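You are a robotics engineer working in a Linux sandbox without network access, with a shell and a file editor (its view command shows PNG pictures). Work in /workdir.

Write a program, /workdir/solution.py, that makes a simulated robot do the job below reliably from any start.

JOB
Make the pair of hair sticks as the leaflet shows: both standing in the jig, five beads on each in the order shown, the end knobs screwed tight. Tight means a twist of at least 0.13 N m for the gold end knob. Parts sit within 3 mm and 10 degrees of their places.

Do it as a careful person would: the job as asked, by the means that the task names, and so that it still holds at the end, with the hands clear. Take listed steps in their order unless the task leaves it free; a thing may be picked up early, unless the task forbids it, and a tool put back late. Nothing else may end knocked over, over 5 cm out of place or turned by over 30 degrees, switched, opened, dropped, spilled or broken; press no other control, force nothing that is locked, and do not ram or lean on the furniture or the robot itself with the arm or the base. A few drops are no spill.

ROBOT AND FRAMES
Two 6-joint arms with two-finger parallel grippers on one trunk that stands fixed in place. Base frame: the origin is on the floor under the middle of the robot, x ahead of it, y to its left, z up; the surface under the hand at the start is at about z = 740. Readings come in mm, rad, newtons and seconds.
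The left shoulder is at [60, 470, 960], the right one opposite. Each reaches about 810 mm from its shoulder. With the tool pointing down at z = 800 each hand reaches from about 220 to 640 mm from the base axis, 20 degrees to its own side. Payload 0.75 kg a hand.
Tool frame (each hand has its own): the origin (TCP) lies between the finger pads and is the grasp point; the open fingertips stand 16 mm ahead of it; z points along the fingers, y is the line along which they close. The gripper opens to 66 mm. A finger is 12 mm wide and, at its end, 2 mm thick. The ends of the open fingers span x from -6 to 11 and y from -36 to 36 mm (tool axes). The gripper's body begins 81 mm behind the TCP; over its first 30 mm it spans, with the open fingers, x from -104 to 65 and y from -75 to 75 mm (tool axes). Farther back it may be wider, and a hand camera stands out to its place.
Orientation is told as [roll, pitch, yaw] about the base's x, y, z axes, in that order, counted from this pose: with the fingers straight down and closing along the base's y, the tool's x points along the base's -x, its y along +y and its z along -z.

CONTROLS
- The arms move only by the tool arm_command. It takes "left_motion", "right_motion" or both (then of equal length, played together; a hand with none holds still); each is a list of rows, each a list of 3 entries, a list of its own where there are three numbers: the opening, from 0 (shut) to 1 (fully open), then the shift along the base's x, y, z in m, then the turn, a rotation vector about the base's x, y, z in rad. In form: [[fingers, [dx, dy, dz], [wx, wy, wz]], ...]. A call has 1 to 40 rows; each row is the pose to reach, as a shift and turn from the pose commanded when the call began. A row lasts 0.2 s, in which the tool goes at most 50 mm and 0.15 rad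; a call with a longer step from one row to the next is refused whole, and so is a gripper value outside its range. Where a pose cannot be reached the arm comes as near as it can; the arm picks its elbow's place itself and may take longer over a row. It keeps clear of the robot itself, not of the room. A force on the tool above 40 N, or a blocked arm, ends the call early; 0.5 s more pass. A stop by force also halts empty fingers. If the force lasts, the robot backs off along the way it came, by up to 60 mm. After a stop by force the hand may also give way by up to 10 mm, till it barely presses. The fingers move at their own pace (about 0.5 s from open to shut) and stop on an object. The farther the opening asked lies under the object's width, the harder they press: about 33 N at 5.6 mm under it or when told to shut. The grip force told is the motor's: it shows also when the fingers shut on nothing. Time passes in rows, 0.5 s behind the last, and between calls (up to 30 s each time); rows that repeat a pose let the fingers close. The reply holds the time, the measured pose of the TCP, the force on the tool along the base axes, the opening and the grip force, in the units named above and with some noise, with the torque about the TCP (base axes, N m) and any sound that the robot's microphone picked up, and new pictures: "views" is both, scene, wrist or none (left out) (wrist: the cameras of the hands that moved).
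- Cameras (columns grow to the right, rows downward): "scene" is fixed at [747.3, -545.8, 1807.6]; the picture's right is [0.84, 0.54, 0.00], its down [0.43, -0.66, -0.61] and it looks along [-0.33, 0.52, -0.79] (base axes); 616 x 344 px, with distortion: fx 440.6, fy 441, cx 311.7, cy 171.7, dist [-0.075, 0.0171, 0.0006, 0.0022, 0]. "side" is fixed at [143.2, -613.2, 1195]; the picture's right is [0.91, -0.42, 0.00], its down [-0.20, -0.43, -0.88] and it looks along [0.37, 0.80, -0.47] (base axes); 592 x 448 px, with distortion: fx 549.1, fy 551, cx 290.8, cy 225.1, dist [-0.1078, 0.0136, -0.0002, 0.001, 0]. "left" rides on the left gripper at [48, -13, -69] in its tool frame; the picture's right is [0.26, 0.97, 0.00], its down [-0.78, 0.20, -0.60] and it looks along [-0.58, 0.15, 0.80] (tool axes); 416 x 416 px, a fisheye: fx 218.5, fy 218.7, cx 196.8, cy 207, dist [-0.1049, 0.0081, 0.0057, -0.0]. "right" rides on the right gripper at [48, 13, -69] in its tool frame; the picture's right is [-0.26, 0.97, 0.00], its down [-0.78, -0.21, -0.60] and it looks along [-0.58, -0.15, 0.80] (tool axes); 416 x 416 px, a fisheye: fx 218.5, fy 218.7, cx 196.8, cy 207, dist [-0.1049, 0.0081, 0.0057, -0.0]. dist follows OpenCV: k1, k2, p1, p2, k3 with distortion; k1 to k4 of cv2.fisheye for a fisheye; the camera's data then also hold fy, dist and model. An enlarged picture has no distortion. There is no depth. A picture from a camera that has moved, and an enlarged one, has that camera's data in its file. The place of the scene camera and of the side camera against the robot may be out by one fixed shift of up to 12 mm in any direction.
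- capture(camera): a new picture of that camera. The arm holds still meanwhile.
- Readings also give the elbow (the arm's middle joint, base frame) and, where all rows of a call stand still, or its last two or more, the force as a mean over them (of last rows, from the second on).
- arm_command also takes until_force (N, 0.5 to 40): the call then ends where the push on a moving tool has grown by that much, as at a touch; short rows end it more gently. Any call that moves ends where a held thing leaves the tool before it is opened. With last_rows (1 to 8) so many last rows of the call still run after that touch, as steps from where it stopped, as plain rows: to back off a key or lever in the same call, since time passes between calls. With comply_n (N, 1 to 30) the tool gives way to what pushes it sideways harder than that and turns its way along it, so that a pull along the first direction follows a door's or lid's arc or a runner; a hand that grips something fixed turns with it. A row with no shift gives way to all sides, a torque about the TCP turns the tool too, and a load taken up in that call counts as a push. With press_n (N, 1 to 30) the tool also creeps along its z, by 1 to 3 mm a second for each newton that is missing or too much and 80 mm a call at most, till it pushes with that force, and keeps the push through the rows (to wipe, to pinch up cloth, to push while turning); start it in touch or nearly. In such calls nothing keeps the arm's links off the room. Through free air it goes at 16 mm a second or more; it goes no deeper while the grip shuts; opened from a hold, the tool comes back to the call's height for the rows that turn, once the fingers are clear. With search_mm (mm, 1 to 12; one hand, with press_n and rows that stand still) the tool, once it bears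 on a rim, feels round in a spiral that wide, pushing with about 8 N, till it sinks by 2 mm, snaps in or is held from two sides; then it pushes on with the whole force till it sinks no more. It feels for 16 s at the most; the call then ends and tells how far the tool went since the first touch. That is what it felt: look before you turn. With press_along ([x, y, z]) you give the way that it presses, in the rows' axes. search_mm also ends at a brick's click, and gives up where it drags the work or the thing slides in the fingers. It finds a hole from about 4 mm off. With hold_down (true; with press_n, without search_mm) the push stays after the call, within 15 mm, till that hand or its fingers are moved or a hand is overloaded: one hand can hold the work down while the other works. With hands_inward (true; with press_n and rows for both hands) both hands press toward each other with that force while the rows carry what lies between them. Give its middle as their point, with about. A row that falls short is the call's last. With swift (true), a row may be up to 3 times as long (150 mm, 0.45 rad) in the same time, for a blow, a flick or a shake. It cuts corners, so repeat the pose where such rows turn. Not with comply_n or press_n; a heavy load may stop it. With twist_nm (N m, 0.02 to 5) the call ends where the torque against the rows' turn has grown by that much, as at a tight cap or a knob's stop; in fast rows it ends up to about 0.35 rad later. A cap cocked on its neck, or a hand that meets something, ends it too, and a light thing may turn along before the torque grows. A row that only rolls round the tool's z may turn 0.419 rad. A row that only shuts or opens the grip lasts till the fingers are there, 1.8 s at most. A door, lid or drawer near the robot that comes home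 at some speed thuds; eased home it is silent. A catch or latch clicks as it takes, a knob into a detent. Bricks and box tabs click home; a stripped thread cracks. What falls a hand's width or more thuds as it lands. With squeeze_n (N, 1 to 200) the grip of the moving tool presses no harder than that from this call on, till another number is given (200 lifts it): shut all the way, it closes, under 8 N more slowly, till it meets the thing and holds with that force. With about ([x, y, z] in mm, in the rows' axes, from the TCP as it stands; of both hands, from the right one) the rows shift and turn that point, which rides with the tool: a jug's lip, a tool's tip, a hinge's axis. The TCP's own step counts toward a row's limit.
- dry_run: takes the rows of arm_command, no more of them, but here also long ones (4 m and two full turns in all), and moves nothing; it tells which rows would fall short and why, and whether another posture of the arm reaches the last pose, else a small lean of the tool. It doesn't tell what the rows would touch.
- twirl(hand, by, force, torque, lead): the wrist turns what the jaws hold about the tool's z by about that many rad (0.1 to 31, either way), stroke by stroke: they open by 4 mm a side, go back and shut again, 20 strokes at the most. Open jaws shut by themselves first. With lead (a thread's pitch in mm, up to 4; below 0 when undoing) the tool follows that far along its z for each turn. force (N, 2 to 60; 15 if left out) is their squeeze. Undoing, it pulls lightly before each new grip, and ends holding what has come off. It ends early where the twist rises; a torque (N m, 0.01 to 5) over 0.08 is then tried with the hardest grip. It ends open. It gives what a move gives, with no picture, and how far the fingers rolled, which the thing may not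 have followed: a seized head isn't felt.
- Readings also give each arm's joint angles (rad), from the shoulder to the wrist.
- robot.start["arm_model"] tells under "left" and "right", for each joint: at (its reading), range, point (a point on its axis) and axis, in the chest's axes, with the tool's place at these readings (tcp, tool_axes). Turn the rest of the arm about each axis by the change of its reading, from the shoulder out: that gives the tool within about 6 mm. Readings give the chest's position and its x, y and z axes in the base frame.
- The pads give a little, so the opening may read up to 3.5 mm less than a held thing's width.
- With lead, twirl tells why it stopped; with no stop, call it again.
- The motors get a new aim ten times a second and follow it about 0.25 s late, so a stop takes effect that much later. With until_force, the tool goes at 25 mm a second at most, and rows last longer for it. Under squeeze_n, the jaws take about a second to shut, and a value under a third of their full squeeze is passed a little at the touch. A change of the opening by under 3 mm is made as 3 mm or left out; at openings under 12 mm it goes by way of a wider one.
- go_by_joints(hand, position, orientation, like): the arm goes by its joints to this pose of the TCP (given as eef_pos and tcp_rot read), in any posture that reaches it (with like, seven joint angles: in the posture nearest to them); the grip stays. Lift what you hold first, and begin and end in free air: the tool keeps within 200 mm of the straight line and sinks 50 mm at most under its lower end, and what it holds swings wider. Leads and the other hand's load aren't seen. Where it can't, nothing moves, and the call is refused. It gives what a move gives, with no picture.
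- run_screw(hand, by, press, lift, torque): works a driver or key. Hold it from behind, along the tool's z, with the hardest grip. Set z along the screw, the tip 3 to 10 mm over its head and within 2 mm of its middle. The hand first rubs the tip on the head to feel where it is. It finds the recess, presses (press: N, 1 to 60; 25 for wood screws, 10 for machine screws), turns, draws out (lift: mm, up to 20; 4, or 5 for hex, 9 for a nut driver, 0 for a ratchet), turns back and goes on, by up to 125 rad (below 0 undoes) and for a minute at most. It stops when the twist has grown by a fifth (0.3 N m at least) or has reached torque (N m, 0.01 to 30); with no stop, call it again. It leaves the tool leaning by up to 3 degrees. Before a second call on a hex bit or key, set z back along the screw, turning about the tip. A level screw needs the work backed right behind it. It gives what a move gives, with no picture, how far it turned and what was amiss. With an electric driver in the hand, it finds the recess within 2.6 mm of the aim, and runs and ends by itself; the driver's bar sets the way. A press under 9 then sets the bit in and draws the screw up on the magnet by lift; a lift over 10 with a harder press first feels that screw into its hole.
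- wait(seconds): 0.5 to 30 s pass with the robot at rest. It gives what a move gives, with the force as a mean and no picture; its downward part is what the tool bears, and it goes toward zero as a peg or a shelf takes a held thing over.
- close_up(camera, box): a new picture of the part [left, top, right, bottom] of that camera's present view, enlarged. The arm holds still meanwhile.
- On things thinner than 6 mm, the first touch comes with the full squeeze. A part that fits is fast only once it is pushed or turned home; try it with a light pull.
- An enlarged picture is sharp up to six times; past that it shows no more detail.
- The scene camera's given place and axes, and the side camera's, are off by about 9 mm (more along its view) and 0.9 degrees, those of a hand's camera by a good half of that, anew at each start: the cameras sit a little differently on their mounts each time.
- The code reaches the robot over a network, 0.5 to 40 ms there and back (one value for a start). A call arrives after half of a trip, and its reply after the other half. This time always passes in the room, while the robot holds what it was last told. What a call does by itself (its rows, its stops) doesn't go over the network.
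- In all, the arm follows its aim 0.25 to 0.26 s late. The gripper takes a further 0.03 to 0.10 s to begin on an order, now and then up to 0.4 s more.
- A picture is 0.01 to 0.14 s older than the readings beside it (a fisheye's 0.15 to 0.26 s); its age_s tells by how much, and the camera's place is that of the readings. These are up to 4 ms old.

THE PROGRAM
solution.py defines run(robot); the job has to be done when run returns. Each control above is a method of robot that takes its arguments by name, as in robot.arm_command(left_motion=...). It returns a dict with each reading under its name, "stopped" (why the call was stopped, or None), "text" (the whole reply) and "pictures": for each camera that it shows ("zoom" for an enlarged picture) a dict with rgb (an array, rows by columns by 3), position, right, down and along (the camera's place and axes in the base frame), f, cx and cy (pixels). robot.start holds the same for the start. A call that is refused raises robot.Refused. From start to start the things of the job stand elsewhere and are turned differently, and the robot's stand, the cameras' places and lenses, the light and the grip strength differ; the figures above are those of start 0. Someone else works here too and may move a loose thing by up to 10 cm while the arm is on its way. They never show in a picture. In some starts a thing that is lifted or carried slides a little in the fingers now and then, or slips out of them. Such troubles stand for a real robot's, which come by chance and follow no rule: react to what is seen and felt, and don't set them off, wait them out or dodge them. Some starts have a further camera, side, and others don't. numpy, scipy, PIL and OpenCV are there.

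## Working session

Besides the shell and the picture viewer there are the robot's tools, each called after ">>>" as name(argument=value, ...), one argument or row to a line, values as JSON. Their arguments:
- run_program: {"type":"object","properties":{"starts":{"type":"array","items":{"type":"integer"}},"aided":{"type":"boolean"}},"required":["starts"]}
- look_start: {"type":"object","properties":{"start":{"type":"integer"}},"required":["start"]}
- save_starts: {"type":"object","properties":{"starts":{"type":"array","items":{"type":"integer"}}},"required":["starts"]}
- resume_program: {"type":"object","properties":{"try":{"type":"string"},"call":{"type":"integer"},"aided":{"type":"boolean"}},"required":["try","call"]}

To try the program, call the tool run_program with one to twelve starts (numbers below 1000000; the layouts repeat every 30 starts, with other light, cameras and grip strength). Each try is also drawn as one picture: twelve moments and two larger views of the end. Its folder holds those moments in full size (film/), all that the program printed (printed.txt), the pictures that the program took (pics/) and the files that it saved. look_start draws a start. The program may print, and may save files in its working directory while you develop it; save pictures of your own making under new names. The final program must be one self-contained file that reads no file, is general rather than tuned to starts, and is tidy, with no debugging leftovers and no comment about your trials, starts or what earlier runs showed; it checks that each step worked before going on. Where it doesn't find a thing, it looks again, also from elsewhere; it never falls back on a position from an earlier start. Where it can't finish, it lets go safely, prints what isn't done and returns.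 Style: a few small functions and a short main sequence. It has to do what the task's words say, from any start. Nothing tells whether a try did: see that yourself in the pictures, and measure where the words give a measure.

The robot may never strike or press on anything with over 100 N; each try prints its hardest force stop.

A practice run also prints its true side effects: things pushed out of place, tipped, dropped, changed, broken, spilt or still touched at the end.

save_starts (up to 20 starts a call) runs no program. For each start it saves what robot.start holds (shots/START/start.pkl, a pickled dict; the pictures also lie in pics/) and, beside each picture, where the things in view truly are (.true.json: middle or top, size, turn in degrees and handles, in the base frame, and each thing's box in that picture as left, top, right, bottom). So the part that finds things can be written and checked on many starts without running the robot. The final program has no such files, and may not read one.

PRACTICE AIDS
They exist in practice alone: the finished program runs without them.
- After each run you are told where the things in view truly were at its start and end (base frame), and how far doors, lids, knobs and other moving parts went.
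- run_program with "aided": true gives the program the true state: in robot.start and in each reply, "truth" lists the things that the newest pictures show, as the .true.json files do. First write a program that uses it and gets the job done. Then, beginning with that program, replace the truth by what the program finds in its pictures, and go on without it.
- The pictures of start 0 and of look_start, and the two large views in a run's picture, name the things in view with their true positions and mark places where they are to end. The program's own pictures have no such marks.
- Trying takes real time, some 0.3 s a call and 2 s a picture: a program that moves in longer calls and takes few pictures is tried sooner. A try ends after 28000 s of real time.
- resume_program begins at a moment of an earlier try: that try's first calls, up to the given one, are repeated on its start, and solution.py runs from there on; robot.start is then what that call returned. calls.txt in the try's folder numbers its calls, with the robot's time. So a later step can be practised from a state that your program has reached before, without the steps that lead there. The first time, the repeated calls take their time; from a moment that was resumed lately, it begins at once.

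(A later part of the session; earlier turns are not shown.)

```bash
cd /workdir; cat dev/core.py
```

```text
import itertools
from collections import namedtuple
from contextlib import suppress

import cv2
import numpy as np
from scipy.optimize import least_squares
from scipy.spatial.transform import Rotation

# Lengths are in mm and angles in rad, in the base frame unless said otherwise.
X, Y, Z = np.eye(3)
TABLE = 740.0
FINGERTIP = 16.0            # from the TCP to the ends of the fingers
FULL_OPENING = 66.0
WRIST_REACH = 601.0         # from the shoulder to the wrist, with the elbow still bent a little
FIELD_OF_VIEW = 1.08        # from the axis of a hand camera to the rim of its picture
FRICTION = np.array([2.2, 4.0, 7.5, 2.7, 4.0, 3.3]) / 1000   # how far each joint trails its aim
SHOULDER_FRICTION, SHOULDER_DROOP = 33e-6, 58e-6             # for each mm that the hand is held out
# Boxes round the fingers (three, which widen with the opening), their rail, the camera, the bracket and the wrist.
HAND = np.array([[(-10, -8, 0), (10, 8, 16)], [(-19, -20, -22), (19, 20, 0)], [(-28, -30, -75), (28, 30, -22)],
                 [(-32, -78, -100), (32, 78, -73)], [(20, -28, -95), (66, 28, -62)],
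                 [(-112, -26, -138), (-30, 26, -90)], [(-45, -45, -230), (45, 45, -98)]], float)
FINGERS = np.array([[-Y, Y]] * 3 + [[0 * Y, 0 * Y]] * 4)
BOX_GRID = np.array(list(itertools.product(np.linspace(0, 1, 5), repeat=3)))[:, None]
SHELF = np.array([126.0, 0.0, -112.0])      # from a shoulder to the upper front edge of the shelf that bears the arms
TRIM_STEP = np.repeat([4.0, 0.02], 3)


class Trouble(Exception):
    """A step has not worked."""


# ---------------------------------------------------------------- geometry

def unit(v):
    v = np.asarray(v, float)
    return v / np.linalg.norm(v, axis=-1, keepdims=True)


def length(v):
    return float(np.linalg.norm(v))


def turn(vector):
    return cv2.Rodrigues(np.asarray(vector, float))[0]


def turn_between(start, end):
    return Rotation.from_matrix(end @ start.T).as_rotvec()


def aligning(start, end):
    """The least turn that takes one direction to another."""
    return Rotation.align_vectors([end], [start])[0].as_matrix()


def between(start, end, step, angle):
    """Evenly spaced poses from one pose to another, the first left out."""
    shift, swing = end[0] - start[0], turn_between(start[1], end[1])
    count = int(max(length(shift) / step, length(swing) / angle)) + 1
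    return [(start[0] + shift * share, turn(swing * share) @ start[1]) for share in np.arange(1, count + 1) / count]


def nearest_rotation(matrix):
    u, _, vt = np.linalg.svd(matrix)
    return u @ vt


def level(heading):
    return np.array([np.cos(heading), np.sin(heading), 0.0])


def wrapped(angle):
    return (angle + np.pi) % (2 * np.pi) - np.pi


def heading_of(v):
    return float(np.arctan2(v[1], v[0]))


def attitude(heading, lean=0.0):
    """Tool axes with the fingers down, leaning towards the heading, and the camera behind them."""
    return turn(Z * heading) @ turn(-Y * lean) @ np.diag([-1.0, 1.0, -1.0])


class View:
    """A picture, with the true places of its camera and of the tool that carries it."""

    def __init__(self, picture, tool, mount):
        self.picture, self.rgb = picture, picture["rgb"]
        self.origin, self.axes = tool[0] + tool[1] @ mount[0], tool[1] @ mount[1]
        self.focal = np.array([picture["f"], picture.get("fy", picture["f"])])
        self.middle = np.array([picture["cx"], picture["cy"]])
        self.fisheye = picture["dist"] if picture.get("model") == "fisheye" else None

    def bend(self, angle):
        return 1 + sum(k * angle ** (2 * i + 2) for i, k in enumerate(self.fisheye))

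    def project(self, points):
        local = (np.asarray(points, float) - self.origin) @ self.axes
        across, along = local[..., :2], local[..., 2:]
        if self.fisheye is None:
            return across / np.maximum(along, 1e-3) * self.focal + self.middle
        radius = np.linalg.norm(across, axis=-1, keepdims=True) + 1e-9
        angle = np.minimum(np.arctan2(radius, along), 1.7)
        return across / radius * angle * self.bend(angle) * self.focal + self.middle

    def rays(self, pixels):
        across = (np.asarray(pixels, float) - self.middle) / self.focal
        radius = np.linalg.norm(across, axis=-1, keepdims=True) + 1e-9
        angle = np.arctan(radius)
        if self.fisheye is not None:
            for _ in range(20):
                angle = radius / self.bend(angle)
        return np.concatenate([across / radius * np.sin(angle), np.cos(angle)], -1) @ self.axes.T

    def scale(self, point):
        """Pixels to the mm at a point."""
        return np.linalg.norm(self.project(point + np.eye(3)) - self.project(point), 2)

    def shows(self, points, margin=0):
        pixels = self.project(points)
        inside = np.all((pixels > margin) & (pixels < np.array(self.rgb.shape[1::-1]) - 1 - margin), axis=-1)
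        return inside & (unit(points - self.origin) @ self.axes[:, 2] > np.cos(FIELD_OF_VIEW))

    def at_height(self, pixels, z):
        rays = self.rays(pixels)
        return self.origin + rays * (z - self.origin[2]) / rays[..., 2:]


def triangulate(sights, leeway=0.012):
    """The point nearest to the rays of all (view, pixel) pairs; none may miss it by more than the leeway (rad)."""
    across = [np.eye(3) - np.outer(ray, ray) for ray in (view.rays(pixel) for view, pixel in sights)]
    point = np.linalg.solve(sum(across), sum(a @ view.origin for a, (view, _) in zip(across, sights)))
    if max(length(a @ unit(point - view.origin)) for a, (view, _) in zip(across, sights)) > leeway:
        raise Trouble("the pictures do not agree")
    return point


# ---------------------------------------------------------------- arms

class Arm:
    """One arm, moved in true poses: the offsets and the friction of its joints are allowed for."""

    JOINTS = [0, 1, 3, 4, 5, 6]

    def __init__(self, robot, side):
        self.robot, self.side = robot, side
        start, model = robot.start, robot.start["arm_model"][side]
        chest, origin = np.array(start["chest axes"]).T, np.array(start["chest position"])
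        self.zero, self.limits, points, axes = (
            np.array(model[key])[self.JOINTS] for key in ("at", "range", "point", "axis"))
        self.points, self.axes = origin + points @ chest.T, unit(axes @ chest.T)
        self.home = origin + chest @ model["tcp"], nearest_rotation(chest @ np.array(model["tool_axes"]).T)
        self.shoulder = self.points[1]
        self.hand_length = length(self.home[0] - self.points[4])
        self.offsets = np.zeros(6)      # true joint angles less the readings
        self.trim = np.zeros(6)         # shift and turn that the aim needs beyond friction and droop
        self.shift = np.zeros(3)        # from the arm's own reckoning to the frame that both arms share
        self.slant = 0.0                # how far the hand is turned from its usual heading, to see things anew
        self.lens = start["pictures"][side]
        self.camera_shift = np.zeros(3)
        self.take(start)
        self.aim = self.aim_for(self.joints, 0.6 * np.eye(6)[1])
        self.opening, self.taken_at = self.width, None
        position, axes = self.forward(self.joints)
        self.told_mount = self.mount = (
            (self.lens["position"] - position) @ axes, axes.T @ self.camera_axes(self.lens))

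    def take(self, reply):
        """Notes a reply; the coarse joint readings are refined by the tool's reading."""
        self.reply = reply
        rough = np.array(reply[self.side + "_joint angles"])[self.JOINTS]
        position, axes, jacobian, _ = self.chain(rough)
        read = Rotation.from_euler("xyz", reply[self.side + "_tcp_rot"]).as_matrix() @ attitude(0)
        miss = np.r_[reply[self.side + "_eef_pos"] + self.shift - position, turn_between(axes, read)]
        weights = np.repeat([0.005, 0.4], 3)
        self.joints = rough + np.linalg.lstsq(np.vstack([jacobian * weights[:, None], np.eye(6)]),
                                              np.r_[miss * weights, np.zeros(6)], rcond=None)[0]
        self.width = reply[self.side + "_gripper_width"]
        return reply

    def chain(self, joints):
        """The tool's position and axes, its Jacobian, and a point on each joint."""
        rotation, shift, axes, points = np.eye(3), self.shift, [], []
        for axis, point, angle in zip(self.axes, self.points, joints - self.zero):
            axes.append(rotation @ axis)
            points.append(rotation @ point + shift)
            step = turn(axis * angle)
            rotation, shift = rotation @ step, shift + rotation @ (point - step @ point)
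        position = rotation @ self.home[0] + shift
        return position, rotation @ self.home[1], np.c_[np.cross(axes, position - points), axes].T, points

    def forward(self, joints):
        return self.chain(joints)[:2]

    def inverse(self, position, rotation, near):
        joints = np.array(near, float)
        for _ in range(60):
            at, axes, jacobian, _ = self.chain(joints)
            step = np.linalg.lstsq(jacobian, np.r_[position - at, turn_between(axes, rotation)], rcond=None)[0]
            joints += step * min(1.0, 0.2 / (abs(step).max() + 1e-12))
            if abs(step).max() < 1e-6:
                return joints
        raise Trouble(f"the {self.side} arm cannot reach {np.round(position)}")

    @property
    def pose(self):
        return self.forward(self.joints + self.offsets)

    @property
    def position(self):
        return self.pose[0]

    @property
    def rotation(self):
        return self.pose[1]

    def displace(self, shift):
        self.shift, self.aim = self.shift + shift, (self.aim[0] + shift, self.aim[1])

    def heading_to(self, point):
        return heading_of(point - self.shoulder)

    def reaches(self, position, rotation, margin=0.0):
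        wrist = position - self.hand_length * rotation[:, 2]
        return 200 < length(wrist - self.shoulder) < WRIST_REACH - margin

    def aim_for(self, joints, ways):
        """The pose to command so that joints that turn these ways come to these readings."""
        position, axes = self.forward(joints)
        lever = length((position - 120 * axes[:, 2] - self.shoulder)[:2])
        lead = ways * FRICTION
        lead[1] += lever * (ways[1] * SHOULDER_FRICTION - SHOULDER_DROOP)
        position, axes = self.forward(joints + lead)
        return position + self.trim[:3], turn(self.trim[3:]) @ axes

    def send(self, aims, **options):
        """Plays one row for each aim, and more where a step would be too long."""
        steps, turning = [], "twist_nm" in options or "swift" in options
        for aim in aims:
            steps += between(steps[-1] if steps else self.aim, aim, 45.0, 0.44 if "swift" in options else 0.14)
        for first in range(0, len(steps), 40):
            rows = [[min(1.0, self.opening / FULL_OPENING), ((position - self.aim[0]) / 1000).tolist(),
                     turn_between(self.aim[1], axes).tolist()] for position, axes in steps[first:first + 40]]
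            self.take(self.robot.arm_command(**{self.side + "_motion": rows}, **options))
            self.aim = steps[first:first + 40][-1]
            if self.reply["stopped"] or "out of reach" in self.reply["text"]:
                self.aim = self.aim_for(self.joints, np.zeros(6))
                if turning and any(why in str(self.reply["stopped"]) for why in ("torque", "left the tool")):
                    return
                raise Trouble(f"the {self.side} arm was stopped: {self.reply['stopped'] or 'out of reach'}")

    def follow(self, path, learn=0.5, **options):
        """Leads the joints along a path of true angles, then eases off so that they stay there."""
        path, aims, ways = np.array(path) - self.offsets, [], np.zeros(6)
        for last, joints in zip([self.joints, *path], path):
            ways = np.clip(ways + (joints - last) / 0.001, -1, 1)
            aims.append(self.aim_for(joints, ways))
        self.send(aims + [aims[-1]] * 2 + [self.aim_for(path[-1], np.zeros(6))] * 3, **options)
        (wanted, wanted_axes), (position, axes) = self.forward(path[-1]), self.forward(self.joints)
        self.trim += learn * np.clip(np.r_[wanted - position, turn_between(axes, wanted_axes)],
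                                     -TRIM_STEP, TRIM_STEP)

    def route(self, poses, step):
        """Joint angles along straight lines from here through the poses."""
        path = [self.joints + self.offsets]
        for start, end in zip([self.pose, *poses], poses):
            for position, axes in between(start, end, step, min(0.12, step / 100)):
                path.append(self.inverse(position, axes, path[-1]))
        if not self.within_limits(np.array(path[1:])):
            raise Trouble(f"the way of the {self.side} arm passes a joint's stop")
        return path[1:]

    def posture(self, position, rotation, play=0.0):
        """The joint angles for a pose, with the elbow up, the wrist bent and some mm of play; None if there are none."""
        if not self.reaches(position, rotation, 7.0 + play):
            return None
        outward = self.heading_to(position)
        roll = wrapped(heading_of(rotation[:, 1]) - np.pi / 2 - outward)
        try:
            joints = self.inverse(position, rotation, [-outward, 0.4, 1.6, 0, 1.1, roll])
            if joints[4] < 0:
                joints = self.inverse(position, rotation, joints * [1, 1, 1, 1, -1, 1] + [0, 0, 0, np.pi, 0, np.pi])
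        except Trouble:
            return None
        joints = wrapped(joints)
        margin = 0.06 + play / 100
        wrist_free = joints[4] > 0.1 + margin and abs(joints[3]) < 2.1 - margin
        return joints if wrist_free and self.within_limits(joints, margin) else None

    def within_limits(self, joints, margin=0.03):
        return bool(np.all((self.limits[:, 0] + margin < joints) & (joints < self.limits[:, 1] - margin)))

    def clearance(self, joints, opening, obstacles):
        """The least distance from the hand and the forearm to the shelf and to some balls (x, y, z, radius)."""
        position, axes, _, (_, _, elbow, _, wrist, _) = self.chain(joints)
        local = (obstacles[:, :3] - position) @ axes
        boxes = HAND + FINGERS * opening / 2
        gaps = np.linalg.norm(local[:, None] - np.clip(local[:, None], boxes[:, 0], boxes[:, 1]), axis=-1).min(axis=1)
        share = np.clip((obstacles[:, :3] - wrist) @ (elbow - wrist) / length(elbow - wrist) ** 2, 0, 1)
        forearm = np.linalg.norm(obstacles[:, :3] - wrist - share[:, None] * (elbow - wrist), axis=1) - 45
        hand = position + (boxes[:, 0] + BOX_GRID * (boxes[:, 1] - boxes[:, 0])) @ axes.T
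        shelf = (hand - self.shoulder - SHELF)[..., ::2].max(axis=-1).min()
        return float(np.min(np.minimum(gaps, forearm) - obstacles[:, 3], initial=shelf))

    def ways_to(self, goal):
        """Paths of the joints to a pose: up, across and down, ever higher and ever farther drawn back."""
        for height, back in itertools.product((TABLE + 65, TABLE + 160, TABLE + 245), (0, 90, 180)):
            ends = [(np.r_[place[:2], max(place[2], height)], axes) for place, axes in (self.pose, goal)]
            vias = [*between(self.pose, ends[0], 60, 1), *((place - back * X, axes) for place, axes in ends),
                    ends[1], *between(ends[1], goal, 60, 1)]
            stops = [self.joints + self.offsets, *(joints for via in vias if (joints := self.posture(*via)) is not None)]
            path = np.vstack([np.linspace(a, b, int(abs(b - a).max() / 0.06 + 1.9))[1:] for a, b in zip(stops, stops[1:])]
                             + [stops[-1]])
            if min(self.forward(joints)[0][2] for joints in path) > min(self.position[2], goal[0][2], TABLE + 65) - 8:
                yield path

    def travel(self, position, rotation, obstacles):
        """Goes to a pose in free air, by the first way that has room enough, or else by the roomiest."""
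        goal = self.posture(position, rotation)
        if goal is None:
            raise Trouble(f"the {self.side} arm cannot reach {np.round(position)}")
        if 0 < self.opening < self.width - 6:
            self.grip(self.opening)
        opening = max(self.width, self.opening)
        at_start, at_goal = (self.clearance(joints, opening, obstacles) for joints in (self.joints + self.offsets, goal))
        best, most = None, min(at_start - 3, 1.0)
        for path in self.ways_to((position, rotation)):
            room = min(self.clearance(joints, opening, obstacles) for joints in path)
            if room > most:
                best, most = path, room
            if most > min(13.0, at_start, max(3.0, at_goal)) - 1:
                break
        if best is None:
            raise Trouble(f"the {self.side} arm finds no free way to {np.round(position)}")
        self.follow(best)

    def move(self, *poses, step=30.0, **options):
        self.follow(self.route(poses, step), **options)

    def flick(self, *poses):
        """Goes through some poses that lie close together, in one swift row each."""
        path = [self.joints + self.offsets]
        for pose in poses:
            path.append(self.inverse(*pose, path[-1]))
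        self.follow(path[1:], learn=0.0, swift=True)

    def approach(self, position, rotation, within=0.7, run_up=12 * Z, tries=5):
        """Comes to a pose from a little way off, over again until it lies on the line of the run-up."""
        for attempt in range(tries):
            self.move((position + run_up, rotation), learn=0.0)
            self.move((position, rotation), step=3.0, learn=1 / (1.3 + attempt))
            miss = self.position - position
            if length(np.cross(miss, unit(run_up))) < within and abs(miss @ unit(run_up)) < 2.5 * within:
                return

    def dip(self, depth):
        """Lowers the hand by the shoulder alone; at the shoulder's height that is straight down, and it does not veer."""
        joints, lever = self.joints + self.offsets, length(self.position - self.shoulder)
        self.follow([joints + np.eye(6)[1] * part / lever for part in np.linspace(0, depth, int(depth) + 1)[1:]], learn=0.0)

    def grip(self, opening, **options):
        self.opening = max(0.0, opening)
        self.send([self.aim] * 3, **options)

    @staticmethod
    def camera_axes(picture):
        return nearest_rotation(np.array([picture["right"], picture["down"], picture["along"]]).T)

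    def joints_in(self, picture, near):
        """The joint readings that a picture was taken with."""
        axes = self.camera_axes(picture) @ self.told_mount[1].T
        return self.inverse(picture["position"] + self.shift - self.camera_shift - axes @ self.told_mount[0], axes, near)

    def view_of(self, picture, joints):
        return View(picture, self.forward(joints + self.offsets), self.mount)

    def look(self):
        picture = self.robot.capture(camera=self.side)["pictures"][self.side]
        return self.view_of(picture, self.joints_in(picture, self.joints))

    def look_closely(self, point, radius):
        """An enlarged picture of what lies within the radius of a point."""
        wide = self.view_of(self.lens, self.joints)
        middle = wide.project(point)
        half = max(12.0, radius / length(point - wide.origin) * wide.focal[0])
        size = np.array(wide.rgb.shape[1::-1])
        low = np.clip(middle - half, 0, size - 2 * half)
        picture = self.robot.close_up(camera=self.side, box=[int(v) for v in (*low, *(low + 2 * half))])["pictures"]["zoom"]
        return self.view_of(picture, self.joints_in(picture, self.joints))


# ---------------------------------------------------------------- calibration

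def steady_picture(views):
    """What all views of a hand camera share: the dark fingers on a light ground."""
    return np.percentile([cv2.cvtColor(view.rgb, cv2.COLOR_RGB2GRAY) for view in views], 85, axis=0)


def matched_rays(views, facing):
    """Rows (view, view, ray, ray) for features seen twice, found in pictures redrawn to face one way."""
    steady = steady_picture(views)
    scenery = cv2.erode(np.uint8(steady > 0.5 * np.percentile(steady, 80)), np.ones((9, 9)))
    grid = np.stack([*np.meshgrid(*[np.arange(-450, 450) / 360] * 2), np.ones((900, 900))], -1) @ facing.T
    sift, features = cv2.SIFT_create(2000, contrastThreshold=0.015, enable_precise_upscale=True), []
    for view in views:
        pixels = view.project(view.origin + grid).astype(np.float32)
        grey = cv2.remap(cv2.cvtColor(view.rgb, cv2.COLOR_RGB2GRAY), pixels, None, cv2.INTER_CUBIC)
        points = sift.detect(grey, cv2.remap(scenery, pixels, None, cv2.INTER_NEAREST))
        points = list({point.pt: point for point in points}.values())
        for point in points:
            point.angle = 0.0
        if len(points) > 10:
            points, looks = sift.compute(grey, points)
            rays = unit([[(p.pt[0] - 450) / 360, (p.pt[1] - 450) / 360, 1] for p in points])
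            features.append((views.index(view), rays @ facing.T @ view.axes, looks))
    return [(i, j, *rays_i[best.queryIdx], *rays_j[best.trainIdx])
            for (i, rays_i, looks_i), (j, rays_j, looks_j) in itertools.combinations(features, 2)
            for best, second in cv2.BFMatcher().knnMatch(looks_i, looks_j, k=2)
            if best.distance < 0.7 * second.distance]


def fit_offsets(arm, shots):
    """Fits the joints' offsets and the camera's mount so that all shots (picture, joints) agree."""
    views = [arm.view_of(*shot) for shot in shots]
    pairs = np.reshape(matched_rays(views, attitude(0)) + matched_rays(views, attitude(0, 1.2)), (-1, 8))
    pairs = pairs[np.sum(pairs[:, 2:5] * pairs[:, 5:], axis=1) < np.cos(0.02)]
    first, second = pairs[:, :2].astype(int).T
    spread = np.r_[1e-4, 0.002, 0.002, 0.06, 0.06, 0.06, [5.0] * 3, [0.008] * 3]

    def gaps(values):
        values = values * spread
        arm.offsets = values[:6]
        arm.mount = arm.told_mount[0] + values[6:9], turn(values[9:]) @ arm.told_mount[1]
        views = [arm.view_of(*shot) for shot in shots]
        origins, axes = np.array([v.origin for v in views]), np.array([v.axes for v in views])
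        a = np.einsum("nij,nj->ni", axes[first], pairs[:, 2:5])
        b = np.einsum("nij,nj->ni", axes[second], pairs[:, 5:])
        base = unit(origins[second] - origins[first])
        return np.sum(np.cross(a, b) * base, 1) / np.sqrt(np.sum(np.cross(a, base) ** 2 + np.cross(b, base) ** 2, 1))

    def misfit(values, scale):
        misses = gaps(values) / scale
        return np.r_[np.sign(misses) * np.sqrt(np.log1p(misses ** 2)), 4 * values]

    values = np.zeros(12)
    for scale in (0.02, 0.005, 0.0015):
        values = least_squares(misfit, values, args=(scale,), max_nfev=25).x
    return int(np.sum(abs(gaps(values)) < 0.002))


def survey(arm):
    """Takes a picture at each station; returns the shots (picture, joints)."""
    pictures, joints = [], []
    for pose in stations(arm):
        arm.move(pose)
        pictures.append(arm.look().picture)
        joints.append(arm.joints)
    poses = [arm.forward(j) for j in joints]
    fit = np.linalg.lstsq(np.vstack([np.c_[axes, np.eye(3)] for _, axes in poses]),
                          np.hstack([p["position"] - at for p, (at, _) in zip(pictures, poses)]), rcond=None)[0]
    arm.told_mount = arm.mount = (
        fit[:3], nearest_rotation(sum(axes.T @ arm.camera_axes(p) for p, (_, axes) in zip(pictures, poses))))
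    arm.camera_shift = fit[3:]
    return [(picture, arm.joints_in(picture, near)) for picture, near in zip(pictures, joints)]


def stations(arm):
    """Poses high over the table, turned and tilted every way, on the arm's own side."""
    side = np.sign(arm.shoulder[1])
    table = [(330, 330, 950, 0.0, 0.0, 0.0), (400, 380, 900, -0.7, 0.1, 0.3), (430, 300, 900, -1.4, -0.2, 0.0),
             (330, 260, 910, -0.9, 0.5, -0.3), (420, 220, 920, 0.5, 0.1, 0.35), (380, 150, 900, 0.0, 0.6, 0.0),
             (440, 90, 950, -0.6, 0.3, 0.0), (350, 80, 930, -1.5, 0.0, 0.25), (350, 90, 900, -0.7, 0.5, 0.2),
             (330, 130, 970, -0.3, -0.3, -0.2), (400, 130, 900, 0.4, 0.0, 0.0), (300, 200, 900, 0.1, 0.2, -0.35),
             (420, 200, 980, -0.4, 0.6, 0.3), (370, 250, 930, -0.5, 0.0, 0.0)]
    return [(np.array([x, side * y, z]), attitude(side * heading, lean) @ turn(X * side * roll))
            for x, y, z, heading, lean, roll in table]
```

```bash
cd /workdir; sed -n 1,520p dev/job.py
```

```text
# ---------------------------------------------------------------- the things

Kind = namedtuple("Kind", "name hue height width waist body hole")


def turned_part(name, hue, scale, profile, hole=(0.8, 2.3)):
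    """A bead or knob, from its (height over its middle, radius) pairs and the (depth, radius) of its hole's rim.

    Its outline in a picture is smaller by the scale. What has a hole through it looks the same either way up.
    """
    profile = np.array(profile + [(-height, radius) for height, radius in profile if hole], float)
    top, radius = profile.max(axis=0)
    waist = profile[profile[:, 1] == radius, 0].mean()
    return Kind(name, hue, 2 * top, 2 * radius, waist, [lathe(scale * profile)],
                [lathe([(scale * top - hole[0], hole[1])])] if hole else [])


GOLD, WOOD = -1.27, -1.05
BARREL = [(0, 9), (4.2, 8.7), (6.4, 7.3), (7, 6.3)]
BEADS = [turned_part("gold spacer", GOLD, 0.98, [(3.9, 7.5), (4.5, 7.0)], hole=(0.3, 2.7)),
         turned_part("pink bead", 0.38, 1.01, BARREL),
         turned_part("white bead", None, 0.975, [(2.8, 10), (6.2, 8.3), (8, 6.4)]),
         turned_part("teal bead", 3.1, 0.98, [(3.8, 9), (7, 6.2)]),
         turned_part("purple bead", 1.12, 1.0, [(4.2, 8), (5.5, 7.0)])]
KNOB = turned_part("end knob", GOLD, 0.965, [(-9, 5.8), (-7, 8), (2, 8), (6.5, 5.2), (9, 0.6)], hole=None)
LOOKALIKES = [[BEADS[0], KNOB, turned_part("orange bead", -0.95, 1.01, BARREL)], [BEADS[1], BEADS[4]]]

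POINT, GRIP, COLLAR_TOP, PIN_TIP = -120.6, -28.0, 2.5, 73.4     # along a stick, from the middle of its collar
STICK = [slab([(-2.5, 4.2, 10.5), (-93, 4.2, 10.5), (POINT + 0.8, 2.5, 3.4), (POINT, 1.5, 2.4)]),
         lathe([(-2.5, 6.1), (-1.5, 7.1), (COLLAR_TOP, 7.1)]), lathe([(COLLAR_TOP, 1.8), (65.6, 1.8)], 16),
         lathe([(65.6, 2), (70.6, 2), (PIN_TIP - 0.3, 0.8)], 16)]
SLOT, DARK = [slab([(0, 5.7, 11.7)])], np.array([-1.0, 0, 0])
JIG_TOP, SLOT_PITCH = TABLE + 79, 80.0
SEATED = 45.1               # from a slot to the collar of a stick that stands in it
KNOB_LOOSE, KNOB_HOME = 7.5, 3.4    # from the tip of a pin to the middle of a knob, before and after screwing
SEATING, TIGHT = 0.08, 0.13         # N m: the twist that shows a knob to be seated, and that which makes it tight
RUN_DOWN = 35.5                     # nearly all the turn that a knob's thread takes
SHORT, FLICK = 0.35, 0.4            # half a short stroke, and half a quick twist
UPRIGHT = np.eye(3)
HOVER = 45.0                # over a grip
NEAR_EDGE = 215.0           # nearer to the robot than this, the shelf is in the hand's way
LEANS = 0.3, 0.45, 0.15, 0.6, 0.75, -0.3
SLANTS = 0.0, 0.0, 0.5, -0.5, 1.0, -1.0, 0.25, -0.25     # one for each attempt at a step


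def along(pose, height):
    return pose[0] + height * pose[1][:, 2]


def rise_of(kind, axes):
    """How high the middle of a bead or knob is over the ground that it rests on."""
    return -(kind.body[0] @ axes[2]).min()


def ways_up(kind):
    return (1, -1) if kind.hole else (1,)


def lying(heading):
    """Axes with z level along the heading and x upright."""
    return np.column_stack([-Z, np.cross(level(heading), -Z), level(heading)])


def tilt_of(pose):
    return float(np.arccos(np.clip(pose[1][2, 2], -1, 1)))


class Bench:
    """The two arms and the jig between them."""

    def __init__(self, robot):
        self.left, self.right = Arm(robot, "left"), Arm(robot, "right")
        self.slots = np.zeros((0, 3))
        self.last_seen = {}         # where each kind of thing was, while it is on its way
        self.setbacks = 0           # how often the present step has been begun afresh
        self.thread_left = None     # rad that a knob on a pin has still to be turned in long strokes

    @property
    def jig(self):
        return self.slots.mean(axis=0)

    @property
    def obstacles(self):
        """Balls (x, y, z, radius) that take in the jig and whatever may stand in it, less amply after setbacks."""
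        radius = 10 - self.setbacks // 2
        sticks = [(*slot[:2], z, radius) for slot in self.slots for z in np.arange(JIG_TOP, JIG_TOP + 125, 12)]
        block = [(slot[0] + x, slot[1] + y, z, 12) for slot in self.slots for x in (-10, 10)
                 for y in np.linspace(-10, 34, 4) * np.sign(self.jig[1] - slot[1])
                 for z in np.arange(JIG_TOP - 10, TABLE, -15)]
        return np.reshape(sticks + block, (-1, 4))

    def tip(self, pin):
        return self.slots[pin] + (SEATED + PIN_TIP) * Z

    def use(self, arm):
        """Clears the way for one arm by parking the other."""
        self.park(self.right if arm is self.left else self.left)
        return arm

    def park(self, arm):
        if length(arm.position - stations(arm)[0][0]) > 30:
            arm.travel(*stations(arm)[0], self.obstacles)

    def arms_for(self, place):
        """Both arms, the nearer first."""
        return sorted((self.left, self.right), key=lambda arm: length(place - arm.shoulder))


# ---------------------------------------------------------------- finding things

def look_at(bench, arm, place, aside=0.0):
    """A picture with the place well clear of the fingers, from above all that stands on the table."""
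    arm.opening = FULL_OPENING
    for lean in np.arange(0.0, 1.0, 0.1):
        rotation = attitude(arm.heading_to(place) + arm.slant / 2, lean)
        ray = turn(rotation[:, 0] * aside) @ rotation @ (-0.15, 0, 1)
        position = place + ray * (TABLE + 310 - place[2]) / ray[2] - rotation @ arm.mount[0]
        joints = arm.posture(position, rotation)
        if joints is not None and arm.clearance(joints, FULL_OPENING, bench.obstacles) > 15:
            bench.use(arm).travel(position, rotation, bench.obstacles)
            return arm.look()
    raise Trouble(f"the {arm.side} arm cannot look at {np.round(place)}")


def search(bench, first):
    """Arms and their pictures: of the likeliest place, and then of the rest of the table."""
    grid = [np.array([x, y, TABLE]) for x in (300, 480) for y in range(-400, 401, 160)]
    for place in [np.r_[first[:2], TABLE], *sorted(grid, key=lambda place: length(place - first))]:
        arm = bench.arms_for(place)[0]
        try:
            yield arm, look_at(bench, arm, place)
        except Trouble:
            continue


def slot_pairs(view):
    """Pairs of dark marks on wood that lie as the jig's slots do, the right one first."""
    marks = [place for place, colour, ground in spots(view, JIG_TOP, 4.0, 0.25)
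             if colour[0] < ground[0] and has_hue(ground, WOOD, 0.5)]
    return [np.array([a, b]) for a, b in itertools.permutations(marks, 2) if length(b - a - SLOT_PITCH * Y) < 9]


def sight_slot(arm, slot, reach):
    """Finds a slot in an enlarged picture; returns the view and the pixel."""
    view = arm.look_closely(slot, reach + 9)
    (place, _), share = fit_outline(view, SLOT, (slot, UPRIGHT), reach, np.array([reach, reach, 3.0]), tint=DARK, tries=4)
    note('slot', view, SLOT, (place, UPRIGHT), share)
    if share < 0.6:
        raise Trouble("a slot of the jig is not where it should be")
    return view, view.project(place)


def measure_slots(bench, arm, guesses):
    """Both slots, as one arm reckons them from two sides."""
    sights = []
    for aside in (-0.22, 0.22):
        look_at(bench, arm, guesses.mean(axis=0), aside)
        sights.append([sight_slot(arm, guess, 22.0) for guess in guesses])
    slots = np.array([triangulate(pair) for pair in zip(*sights)])
    if length(slots[1] - slots[0] - SLOT_PITCH * Y) > 8 or abs(slots[0, 2] - JIG_TOP) > 25:
        raise Trouble("these are not the slots of the jig")
    return slots


def confirm_slots(bench, arm, candidates):
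    for guesses in candidates:
        with suppress(Trouble):
            return measure_slots(bench, arm, guesses)
    raise Trouble("the slots of the jig are not to be seen")


def share_frame(bench, by_left, by_right):
    """Finds the offsets of the two base joints: they are those with which both arms reckon the jig in one place."""
    arms, jigs = (bench.left, bench.right), (by_left.mean(axis=0), by_right.mean(axis=0))
    left, right = (np.cross(arm.axes[0], jig - arm.points[0]) for arm, jig in zip(arms, jigs))
    angles = np.linalg.solve(np.column_stack([left, -right])[:2], (jigs[1] - jigs[0])[:2])
    say('frames', jigs[0], jigs[1], angles * 1000)
    if abs(angles).max() > 0.1:
        raise Trouble("the arms do not agree on where the jig is")
    for arm, jig, angle in zip(arms, jigs, angles):
        arm.offsets[0] += angle
        arm.displace((JIG_TOP - jig[2]) * Z)
    axis, point = bench.left.axes[0], bench.left.points[0]
    bench.slots = point + (by_left - point) @ turn(axis * angles[0]).T + (JIG_TOP - jigs[0][2]) * Z


def find_jig(bench):
    for _, view in search(bench, np.array([450.0, 120.0, TABLE])):
        with suppress(Trouble):
            by_left = confirm_slots(bench, bench.left, slot_pairs(view)[:3])
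            seen = slot_pairs(look_at(bench, bench.right, by_left.mean(axis=0)))
            return share_frame(bench, by_left, confirm_slots(bench, bench.right, [by_left, *seen[:3]]))
    raise Trouble("the jig is not to be seen")


def stick_sightings(view):
    """Poses of what looks like a lying stick, a dark shaft with a bright pin, the likeliest first."""
    height, headings = TABLE + 24, np.arange(90) * np.pi / 45
    plan = plan_of(view, height)
    dark, silver = -plan[..., 0] / 0.3, (plan[..., 2] + 0.6 * plan[..., 0]) / 0.2

    def ridge(layer, heading, start, end):
        proud = np.clip(layer - np.maximum(*(shifted(layer, s * level(heading + np.pi / 2)) for s in (-9, 9))), 0, 1)
        return np.mean([shifted(proud, step * level(heading)) for step in np.linspace(start, end, 12)], axis=0)

    scores = np.array([ridge(dark, h, -112, -4) * (ridge(silver, h, 4, 70) - ridge(dark, h, 4, 70)) for h in headings])
    return [(MAP[at] + height * Z, lying(headings[scores[:, at[0], at[1]].argmax()]))
            for at in peaks(scores.max(axis=0), 0.25)]


def sight_stick(arm, pose, height, reach=6.0):
    """Finds one place on a stick in an enlarged picture; returns the view and the pixel."""
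    view, guess = arm.look_closely(along(pose, height), reach + 8), (along(pose, height), pose[1])
    at_collar = height == 0
    if at_collar:
        (place, _), _ = fit_outline(view, STICK[1:2], guess, reach, reach, tint=tint_of(GOLD), tries=3)
        guess = view.origin + unit(place - view.origin) * length(guess[0] - view.origin), guess[1]
    (place, _), share = fit_outline(view, [part - height * Z for part in STICK], guess, 2.5 if at_collar else reach,
                                    reach, within=9.0, tries=12)
    note('stick', view, STICK, (place - height * pose[1][:, 2], pose[1]), share)
    if share < (0.4 if at_collar else 0.6):
        raise Trouble("the stick is not where it should be")
    return view, view.project(place)


def measure_stick(arm, pose, reach, needed, wanted):
    """A stick's pose from the directions in which its point, its collar and the tip of its pin are seen."""
    sights = {POINT: sight_stick(arm, pose, POINT, reach)}
    for height in (0.0, PIN_TIP):
        with suppress(Trouble):
            if len(sights) < wanted:
                sights[height] = sight_stick(arm, pose, height, reach)

    def placed(values):
        axes = turn(values[3:]) @ pose[1]
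        return along(pose, GRIP) + values[:3] - GRIP * axes[:, 2], axes

    def misfit(values):
        return np.hstack([np.cross(along(placed(values), height) - view.origin, view.rays(pixel))
                          for height, (view, pixel) in sights.items()] + [values[:3] / 50, values[3:] / 100])

    fit = least_squares(misfit, np.zeros(6))
    say('stick', placed(fit.x)[0], placed(fit.x)[1][:, 2], length(fit.fun[:-6]), len(sights))
    if len(sights) < needed or length(fit.fun[:-6]) > 1.0:
        raise Trouble("the sights of the stick do not agree")
    return placed(fit.x)


def find_stick(bench):
    for arm, view in search(bench, bench.jig + 220 * Y):
        for guess in stick_sightings(view)[:3]:
            try:
                return measure_stick(arm, guess, 12.0, needed=3, wanted=3)
            except Trouble:
                continue
    raise Trouble("no loose stick is to be seen")


def fit_part(view, kind, pose, reach, spread, tilt=0.0):
    """The pose of a bead or knob in a picture, and how well its outline and colour fit."""
    pose, share = fit_outline(view, kind.body, pose, reach, spread, tilt, tint=tint_of(kind.hue), marks=kind.hole)
    colour = colour_at(view, pose[0], kind.width / 2)
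    share -= spill(view, [pose[0] + kind.body[0] @ pose[1].T], colour)
    return pose, share * has_hue(colour, kind.hue, 0.35)


def fit_loose(view, kind, place, reach, guesses):
    """The best fit of a bead or knob that rests on the ground, from some guesses (height of the ground, axes)."""
    def fitted(middle, axes, reach):
        tilt = np.array([axes[2, 2], axes[2, 2], 1]) * length(axes[2, :2]) / 2
        pose, share = fit_part(view, kind, (middle, axes), reach, np.array([reach, reach, 4.0]), tilt)
        return pose, share - max(0.0, abs(pose[0][2] - rise_of(kind, pose[1]) - TABLE - 3) - 8) / 20

    first = best_fit(fitted(view.at_height(view.project(place), ground + rise_of(kind, axes)), axes, reach)
                     for ground, axes in guesses)
    return best_fit([first, fitted(*first[0], 3.0)]) if tilt_of(first[0]) > 0 else first


def hole_shown(view, kind, pose):
    """From 1 where the middle of a bead's top is much darker than the ring round it, to -1 where it is brighter."""
    top = along(pose, kind.height / 2)
    ring = np.median([colour_at(view, top + point, 0.6)[0] for point in lathe([(0, 5.0)], 12)])
    return float(np.clip(2 * (ring - colour_at(view, top, 1.2)[0]), -1, 1))


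def rest_pose(view, kind, place, reach):
    """How a bead or knob rests near a place, and how well that fits: upright, or else on its side or leaning."""
    pose, share = fit_loose(view, kind, place, reach, [(TABLE + rise, UPRIGHT) for rise in (1, 7)])
    if kind.hole and share > 0.3:
        share += 0.15 * hole_shown(view, kind, pose)
    for tilt, doubt in ((np.pi / 2, 0.03), (0.5, 0.1)):
        if share < 0.82 and has_hue(colour_at(view, pose[0], kind.width / 2), kind.hue, 0.4):
            headings = np.arange(0, 6.2, np.pi / (8 if tilt > 1 else 4))
            guesses = [(TABLE + 3, turn(level(heading) * tilt)) for heading in headings]
            fallen, fit = fit_loose(view, kind, pose[0], 6.0, guesses)
            if fit - doubt > share and tilt_of(fallen) > 0.25:
                pose, share = fallen, fit - doubt
    return pose, share


def identify(arm, kind, place):
    """The pose of a bead or knob near a place, if nothing else explains a close picture better."""
    view = arm.look_closely(place, 24)
    kinds = next((group for group in LOOKALIKES if any(other is kind for other in group)), [kind])
    fits = [rest_pose(view, other, place, 10.0) for other in kinds]
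    (pose, share), best = max(zip(fits, kinds), key=lambda pair: pair[0][1])
    note(best.name, view, best.body, pose, share)
    say('seen', best.name, pose[0], round(tilt_of(pose), 2), round(heading_of(pose[1][:, 2]), 2), np.array([s for _, s in fits]))
    if best is not kind or share < 0.65:
        raise Trouble(f"the {kind.name} is not where it was thought to be")
    return pose


def loose_parts(bench, view):
    """(place, colour) of whatever is as small as a bead and lies in front of the leaflet."""
    return [(place, colour) for place, colour, ground in spots(view, TABLE + 11, 8.5)
            if place[0] < bench.jig[0] + 150 and (has_hue(ground, WOOD, 0.5) or has_hue(ground, None, 0.4))
            and ground[0] > 4.2 and (length(colour[1:]) > length(ground[1:]) + 0.1 or colour[0] > ground[0] + 0.1)]


def inspect(bench, arm, kind, pose, rotation, obstacles):
    """Hovers over a bead or knob, ready to grip; returns its pose as seen from there."""
    bench.use(arm).opening = kind.width + 14
    bench.last_seen[kind.name] = pose[0]
    arm.travel(grasp_of(kind, pose, rotation)[0] + HOVER * Z, rotation, obstacles)
    return identify(arm, kind, pose[0])


def likely_places(arm, view, kind, parts):
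    """Where enlarged pictures show something like a bead or knob of this kind, the likeliest first."""
    fits = []
    for place, colour in parts:
        if has_hue(colour, kind.hue, 0.4) and length(place - view.origin) < 430:
            close = arm.look_closely(place, 20)
            fits.append(rest_pose(close, kind, place, 6.0))
            note('far ' + kind.name, close, kind.body, *fits[-1])
    return [pose[0] for pose, share in sorted(fits, key=lambda fit: -fit[1]) if share > 0.4]


def find_part(bench, kind, near):
    """The pose of a loose bead or knob, and the obstacles round it."""
    wrong = []
    for looker, view in search(bench, near):
        parts = loose_parts(bench, view)
        for place in likely_places(looker, view, kind, parts):
            obstacles = np.vstack([bench.obstacles] + [(*other, max(9 - 4 * bench.setbacks, 1))
                                                       for other, _ in parts if length(other - place) > 14])
            try:
                if all(length(place - other) > 12 for other in wrong):
                    arm, rotation = plan_hover(bench, kind, place, obstacles)
                    return inspect(bench, arm, kind, (place, UPRIGHT), rotation, obstacles), obstacles
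            except Trouble as trouble:
                say(trouble)
                wrong.append(place)
    raise Trouble(f"no loose {kind.name} is to be seen")


# ---------------------------------------------------------------- handling

def in_tool(arm, pose):
    return (pose[0] - arm.position) @ arm.rotation, arm.rotation.T @ pose[1]


def in_base(arm, held):
    return arm.position + arm.rotation @ held[0], arm.rotation @ held[1]


def carrying(held, place, rotation):
    """The tool's pose that puts a held thing's middle at a place."""
    return place - rotation @ held[0], rotation


def shift_by(arm, shift, step=8.0):
    arm.move((arm.position + shift, arm.rotation), step=step, learn=0.0)


def check_grip(arm, width, name):
    if not width - 5 < arm.width < width + 2.5:
        raise Trouble(f"the {name} is not in the {arm.side} hand")


def pinch(arm, width, name, lift):
    """Shuts the fingers on a thing and lifts it."""
    arm.grip(0)
    arm.taken_at = *arm.pose, lift
    check_grip(arm, width, name)
    shift_by(arm, 35 * Z)


def set_down(arm, position, rotation):
    """Lowers the hand till what it holds bears on the ground, lets go and rises."""
    arm.approach(position + 5 * Z, rotation, within=2.0)
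    arm.move((position - 3.5 * Z, rotation), step=2.5, learn=0.0)
    say('put', arm.position - position, arm.force)
    arm.move((np.r_[position[:2], arm.position[2]], rotation), learn=0.0)
    let_go(arm)
    shift_by(arm, HOVER * Z)


def let_go(arm):
    arm.grip(max(arm.width, 13.0) + 15)
    arm.taken_at = None


def nudges(rotation):
    """Small level shifts to try in turn where something does not go in at once."""
    ahead = unit(np.cross(rotation[:, 1], Z))
    return [1.3 * (forward * ahead + sideways * rotation[:, 1])
            for forward, sideways in ((0, 0), (1, 0), (-1, 0), (0, 1), (0, -1), (2, 0), (-2, 0))]


def ease_in(arm, position, rotation, depth):
    """Lowers a held thing from just over an opening; where it meets the rim, tries again a little aside."""
    for nudge in nudges(rotation):
        over = position + nudge
        arm.approach(over + 4 * Z, rotation)
        arm.move((over - depth * Z, rotation), step=3.0, learn=0.0)
        say('ease', nudge, arm.position - over + depth * Z, arm.force, arm.width)
        if arm.position[2] < over[2] - depth + 4.5:
            return over
    raise Trouble("it does not go in")


def leans_over(arm, tip, swing=0.0):
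    """The leans at which the hand has some play over a pin, and can swing round it that far."""
    return [lean for lean in (0.3, 0.45, 0.6)
            if all(arm.reaches(tip + rise * Z, attitude(arm.heading_to(tip) + angle, lean), 14.0)
                   for rise, angle in ((65, 0.0), (25, swing)))] or [0.7]


def look_down_on(bench, pin, place):
    """A close picture of a place on a standing stick, taken with the empty hand over its pin."""
    arm, tip = bench.use(bench.left), bench.tip(pin)
    if length(arm.position - tip - 45 * Z) > 15:
        arm.opening = 32.0
        arm.travel(tip + 45 * Z, attitude(arm.heading_to(tip), leans_over(arm, tip)[0]), bench.obstacles)
    return arm.look_closely(place, 20)


# ---------------------------------------------------------------- sticks

def stick_in_hand(arm, held):
    check_grip(arm, 10.5, "stick")
    held = in_tool(arm, measure_stick(arm, in_base(arm, held), 6.0, needed=2, wanted=2))
    say('in hand', held[0], held[1][:, 2])
    if abs(along(held, GRIP)[1]) > 3 or abs(held[1][1, 2]) > 0.05:
        raise Trouble("the stick does not lie straight between the fingers")
    return held


def take_stick(bench):
    """Takes a lying stick by the edges of its shaft; returns its pose in the tool."""
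    pose, arm = find_stick(bench), bench.use(bench.left)

    def grasp(rise):
        place = along(pose, GRIP)
        return np.r_[place[:2], max(place[2] + 2, TABLE + 19) + rise], attitude(heading_of(pose[1][:, 2]), -0.45)

    arm.opening = 30.0
    arm.travel(*grasp(60), bench.obstacles)
    arm.move(grasp(28))
    pose = measure_stick(arm, pose, 10.0, needed=2, wanted=3)
    arm.approach(*grasp(0))
    held = in_tool(arm, pose)
    pinch(arm, 10.5, "stick", 165.0)
    return stick_in_hand(arm, held)


def gauge_slot(bench, slot):
    """A slot as the left arm reckons it in the posture in which it inserts a stick."""
    arm, sights = bench.use(bench.left), []
    arm.opening = FULL_OPENING
    for sideways in (30, -30):
        arm.travel(slot + (-45, sideways + 12 * arm.slant, 75), attitude(0, 1.12), bench.obstacles)
        sights.append(sight_slot(arm, slot, 7.0))
    return triangulate(sights)


def insert_stick(bench, pin):
    arm, slot = bench.left, gauge_slot(bench, bench.slots[pin])
    say('slot', slot, slot - bench.slots[pin])
    held = take_stick(bench)

    def point_at(rise):
        return carrying(held, slot + (rise - POINT) * Z, held[1].T)

    shift_by(arm, 130 * Z, step=20.0)
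    arm.travel(point_at(40)[0] - 70 * X, point_at(40)[1], bench.obstacles)
    for rise in (30, 10):
        arm.move(point_at(rise))
        held = stick_in_hand(arm, held)
    position, rotation = point_at(0)
    over = ease_in(arm, position, rotation, 10.0)
    arm.move((over - 68 * Z, rotation), step=4.0, learn=0.0)
    say('down', arm.position - over, arm.force)
    let_go(arm)
    shift_by(arm, 20 * Z - 45 * X)
    shift_by(arm, 60 * Z - 15 * X, step=20.0)
    if not stick_is_in(bench, pin):
        raise Trouble("the stick does not stand in its slot")


def stick_is_in(bench, pin):
    tip = bench.tip(pin)
    view = look_down_on(bench, pin, tip)
    (place, _), share = fit_outline(view, [part - PIN_TIP * Z for part in STICK], (tip, UPRIGHT), 6.0, 6.0,
                                    within=14.0, tries=12)
    note('in', view, STICK, (place - PIN_TIP * Z, UPRIGHT), share)
    say('in slot', place - tip, round(share, 2))
    return share > 0.6 and length(place - tip) < 6.5


# ---------------------------------------------------------------- beads

def lean_of(rotation):
    return float(np.arcsin(-rotation[2, 0]))
```

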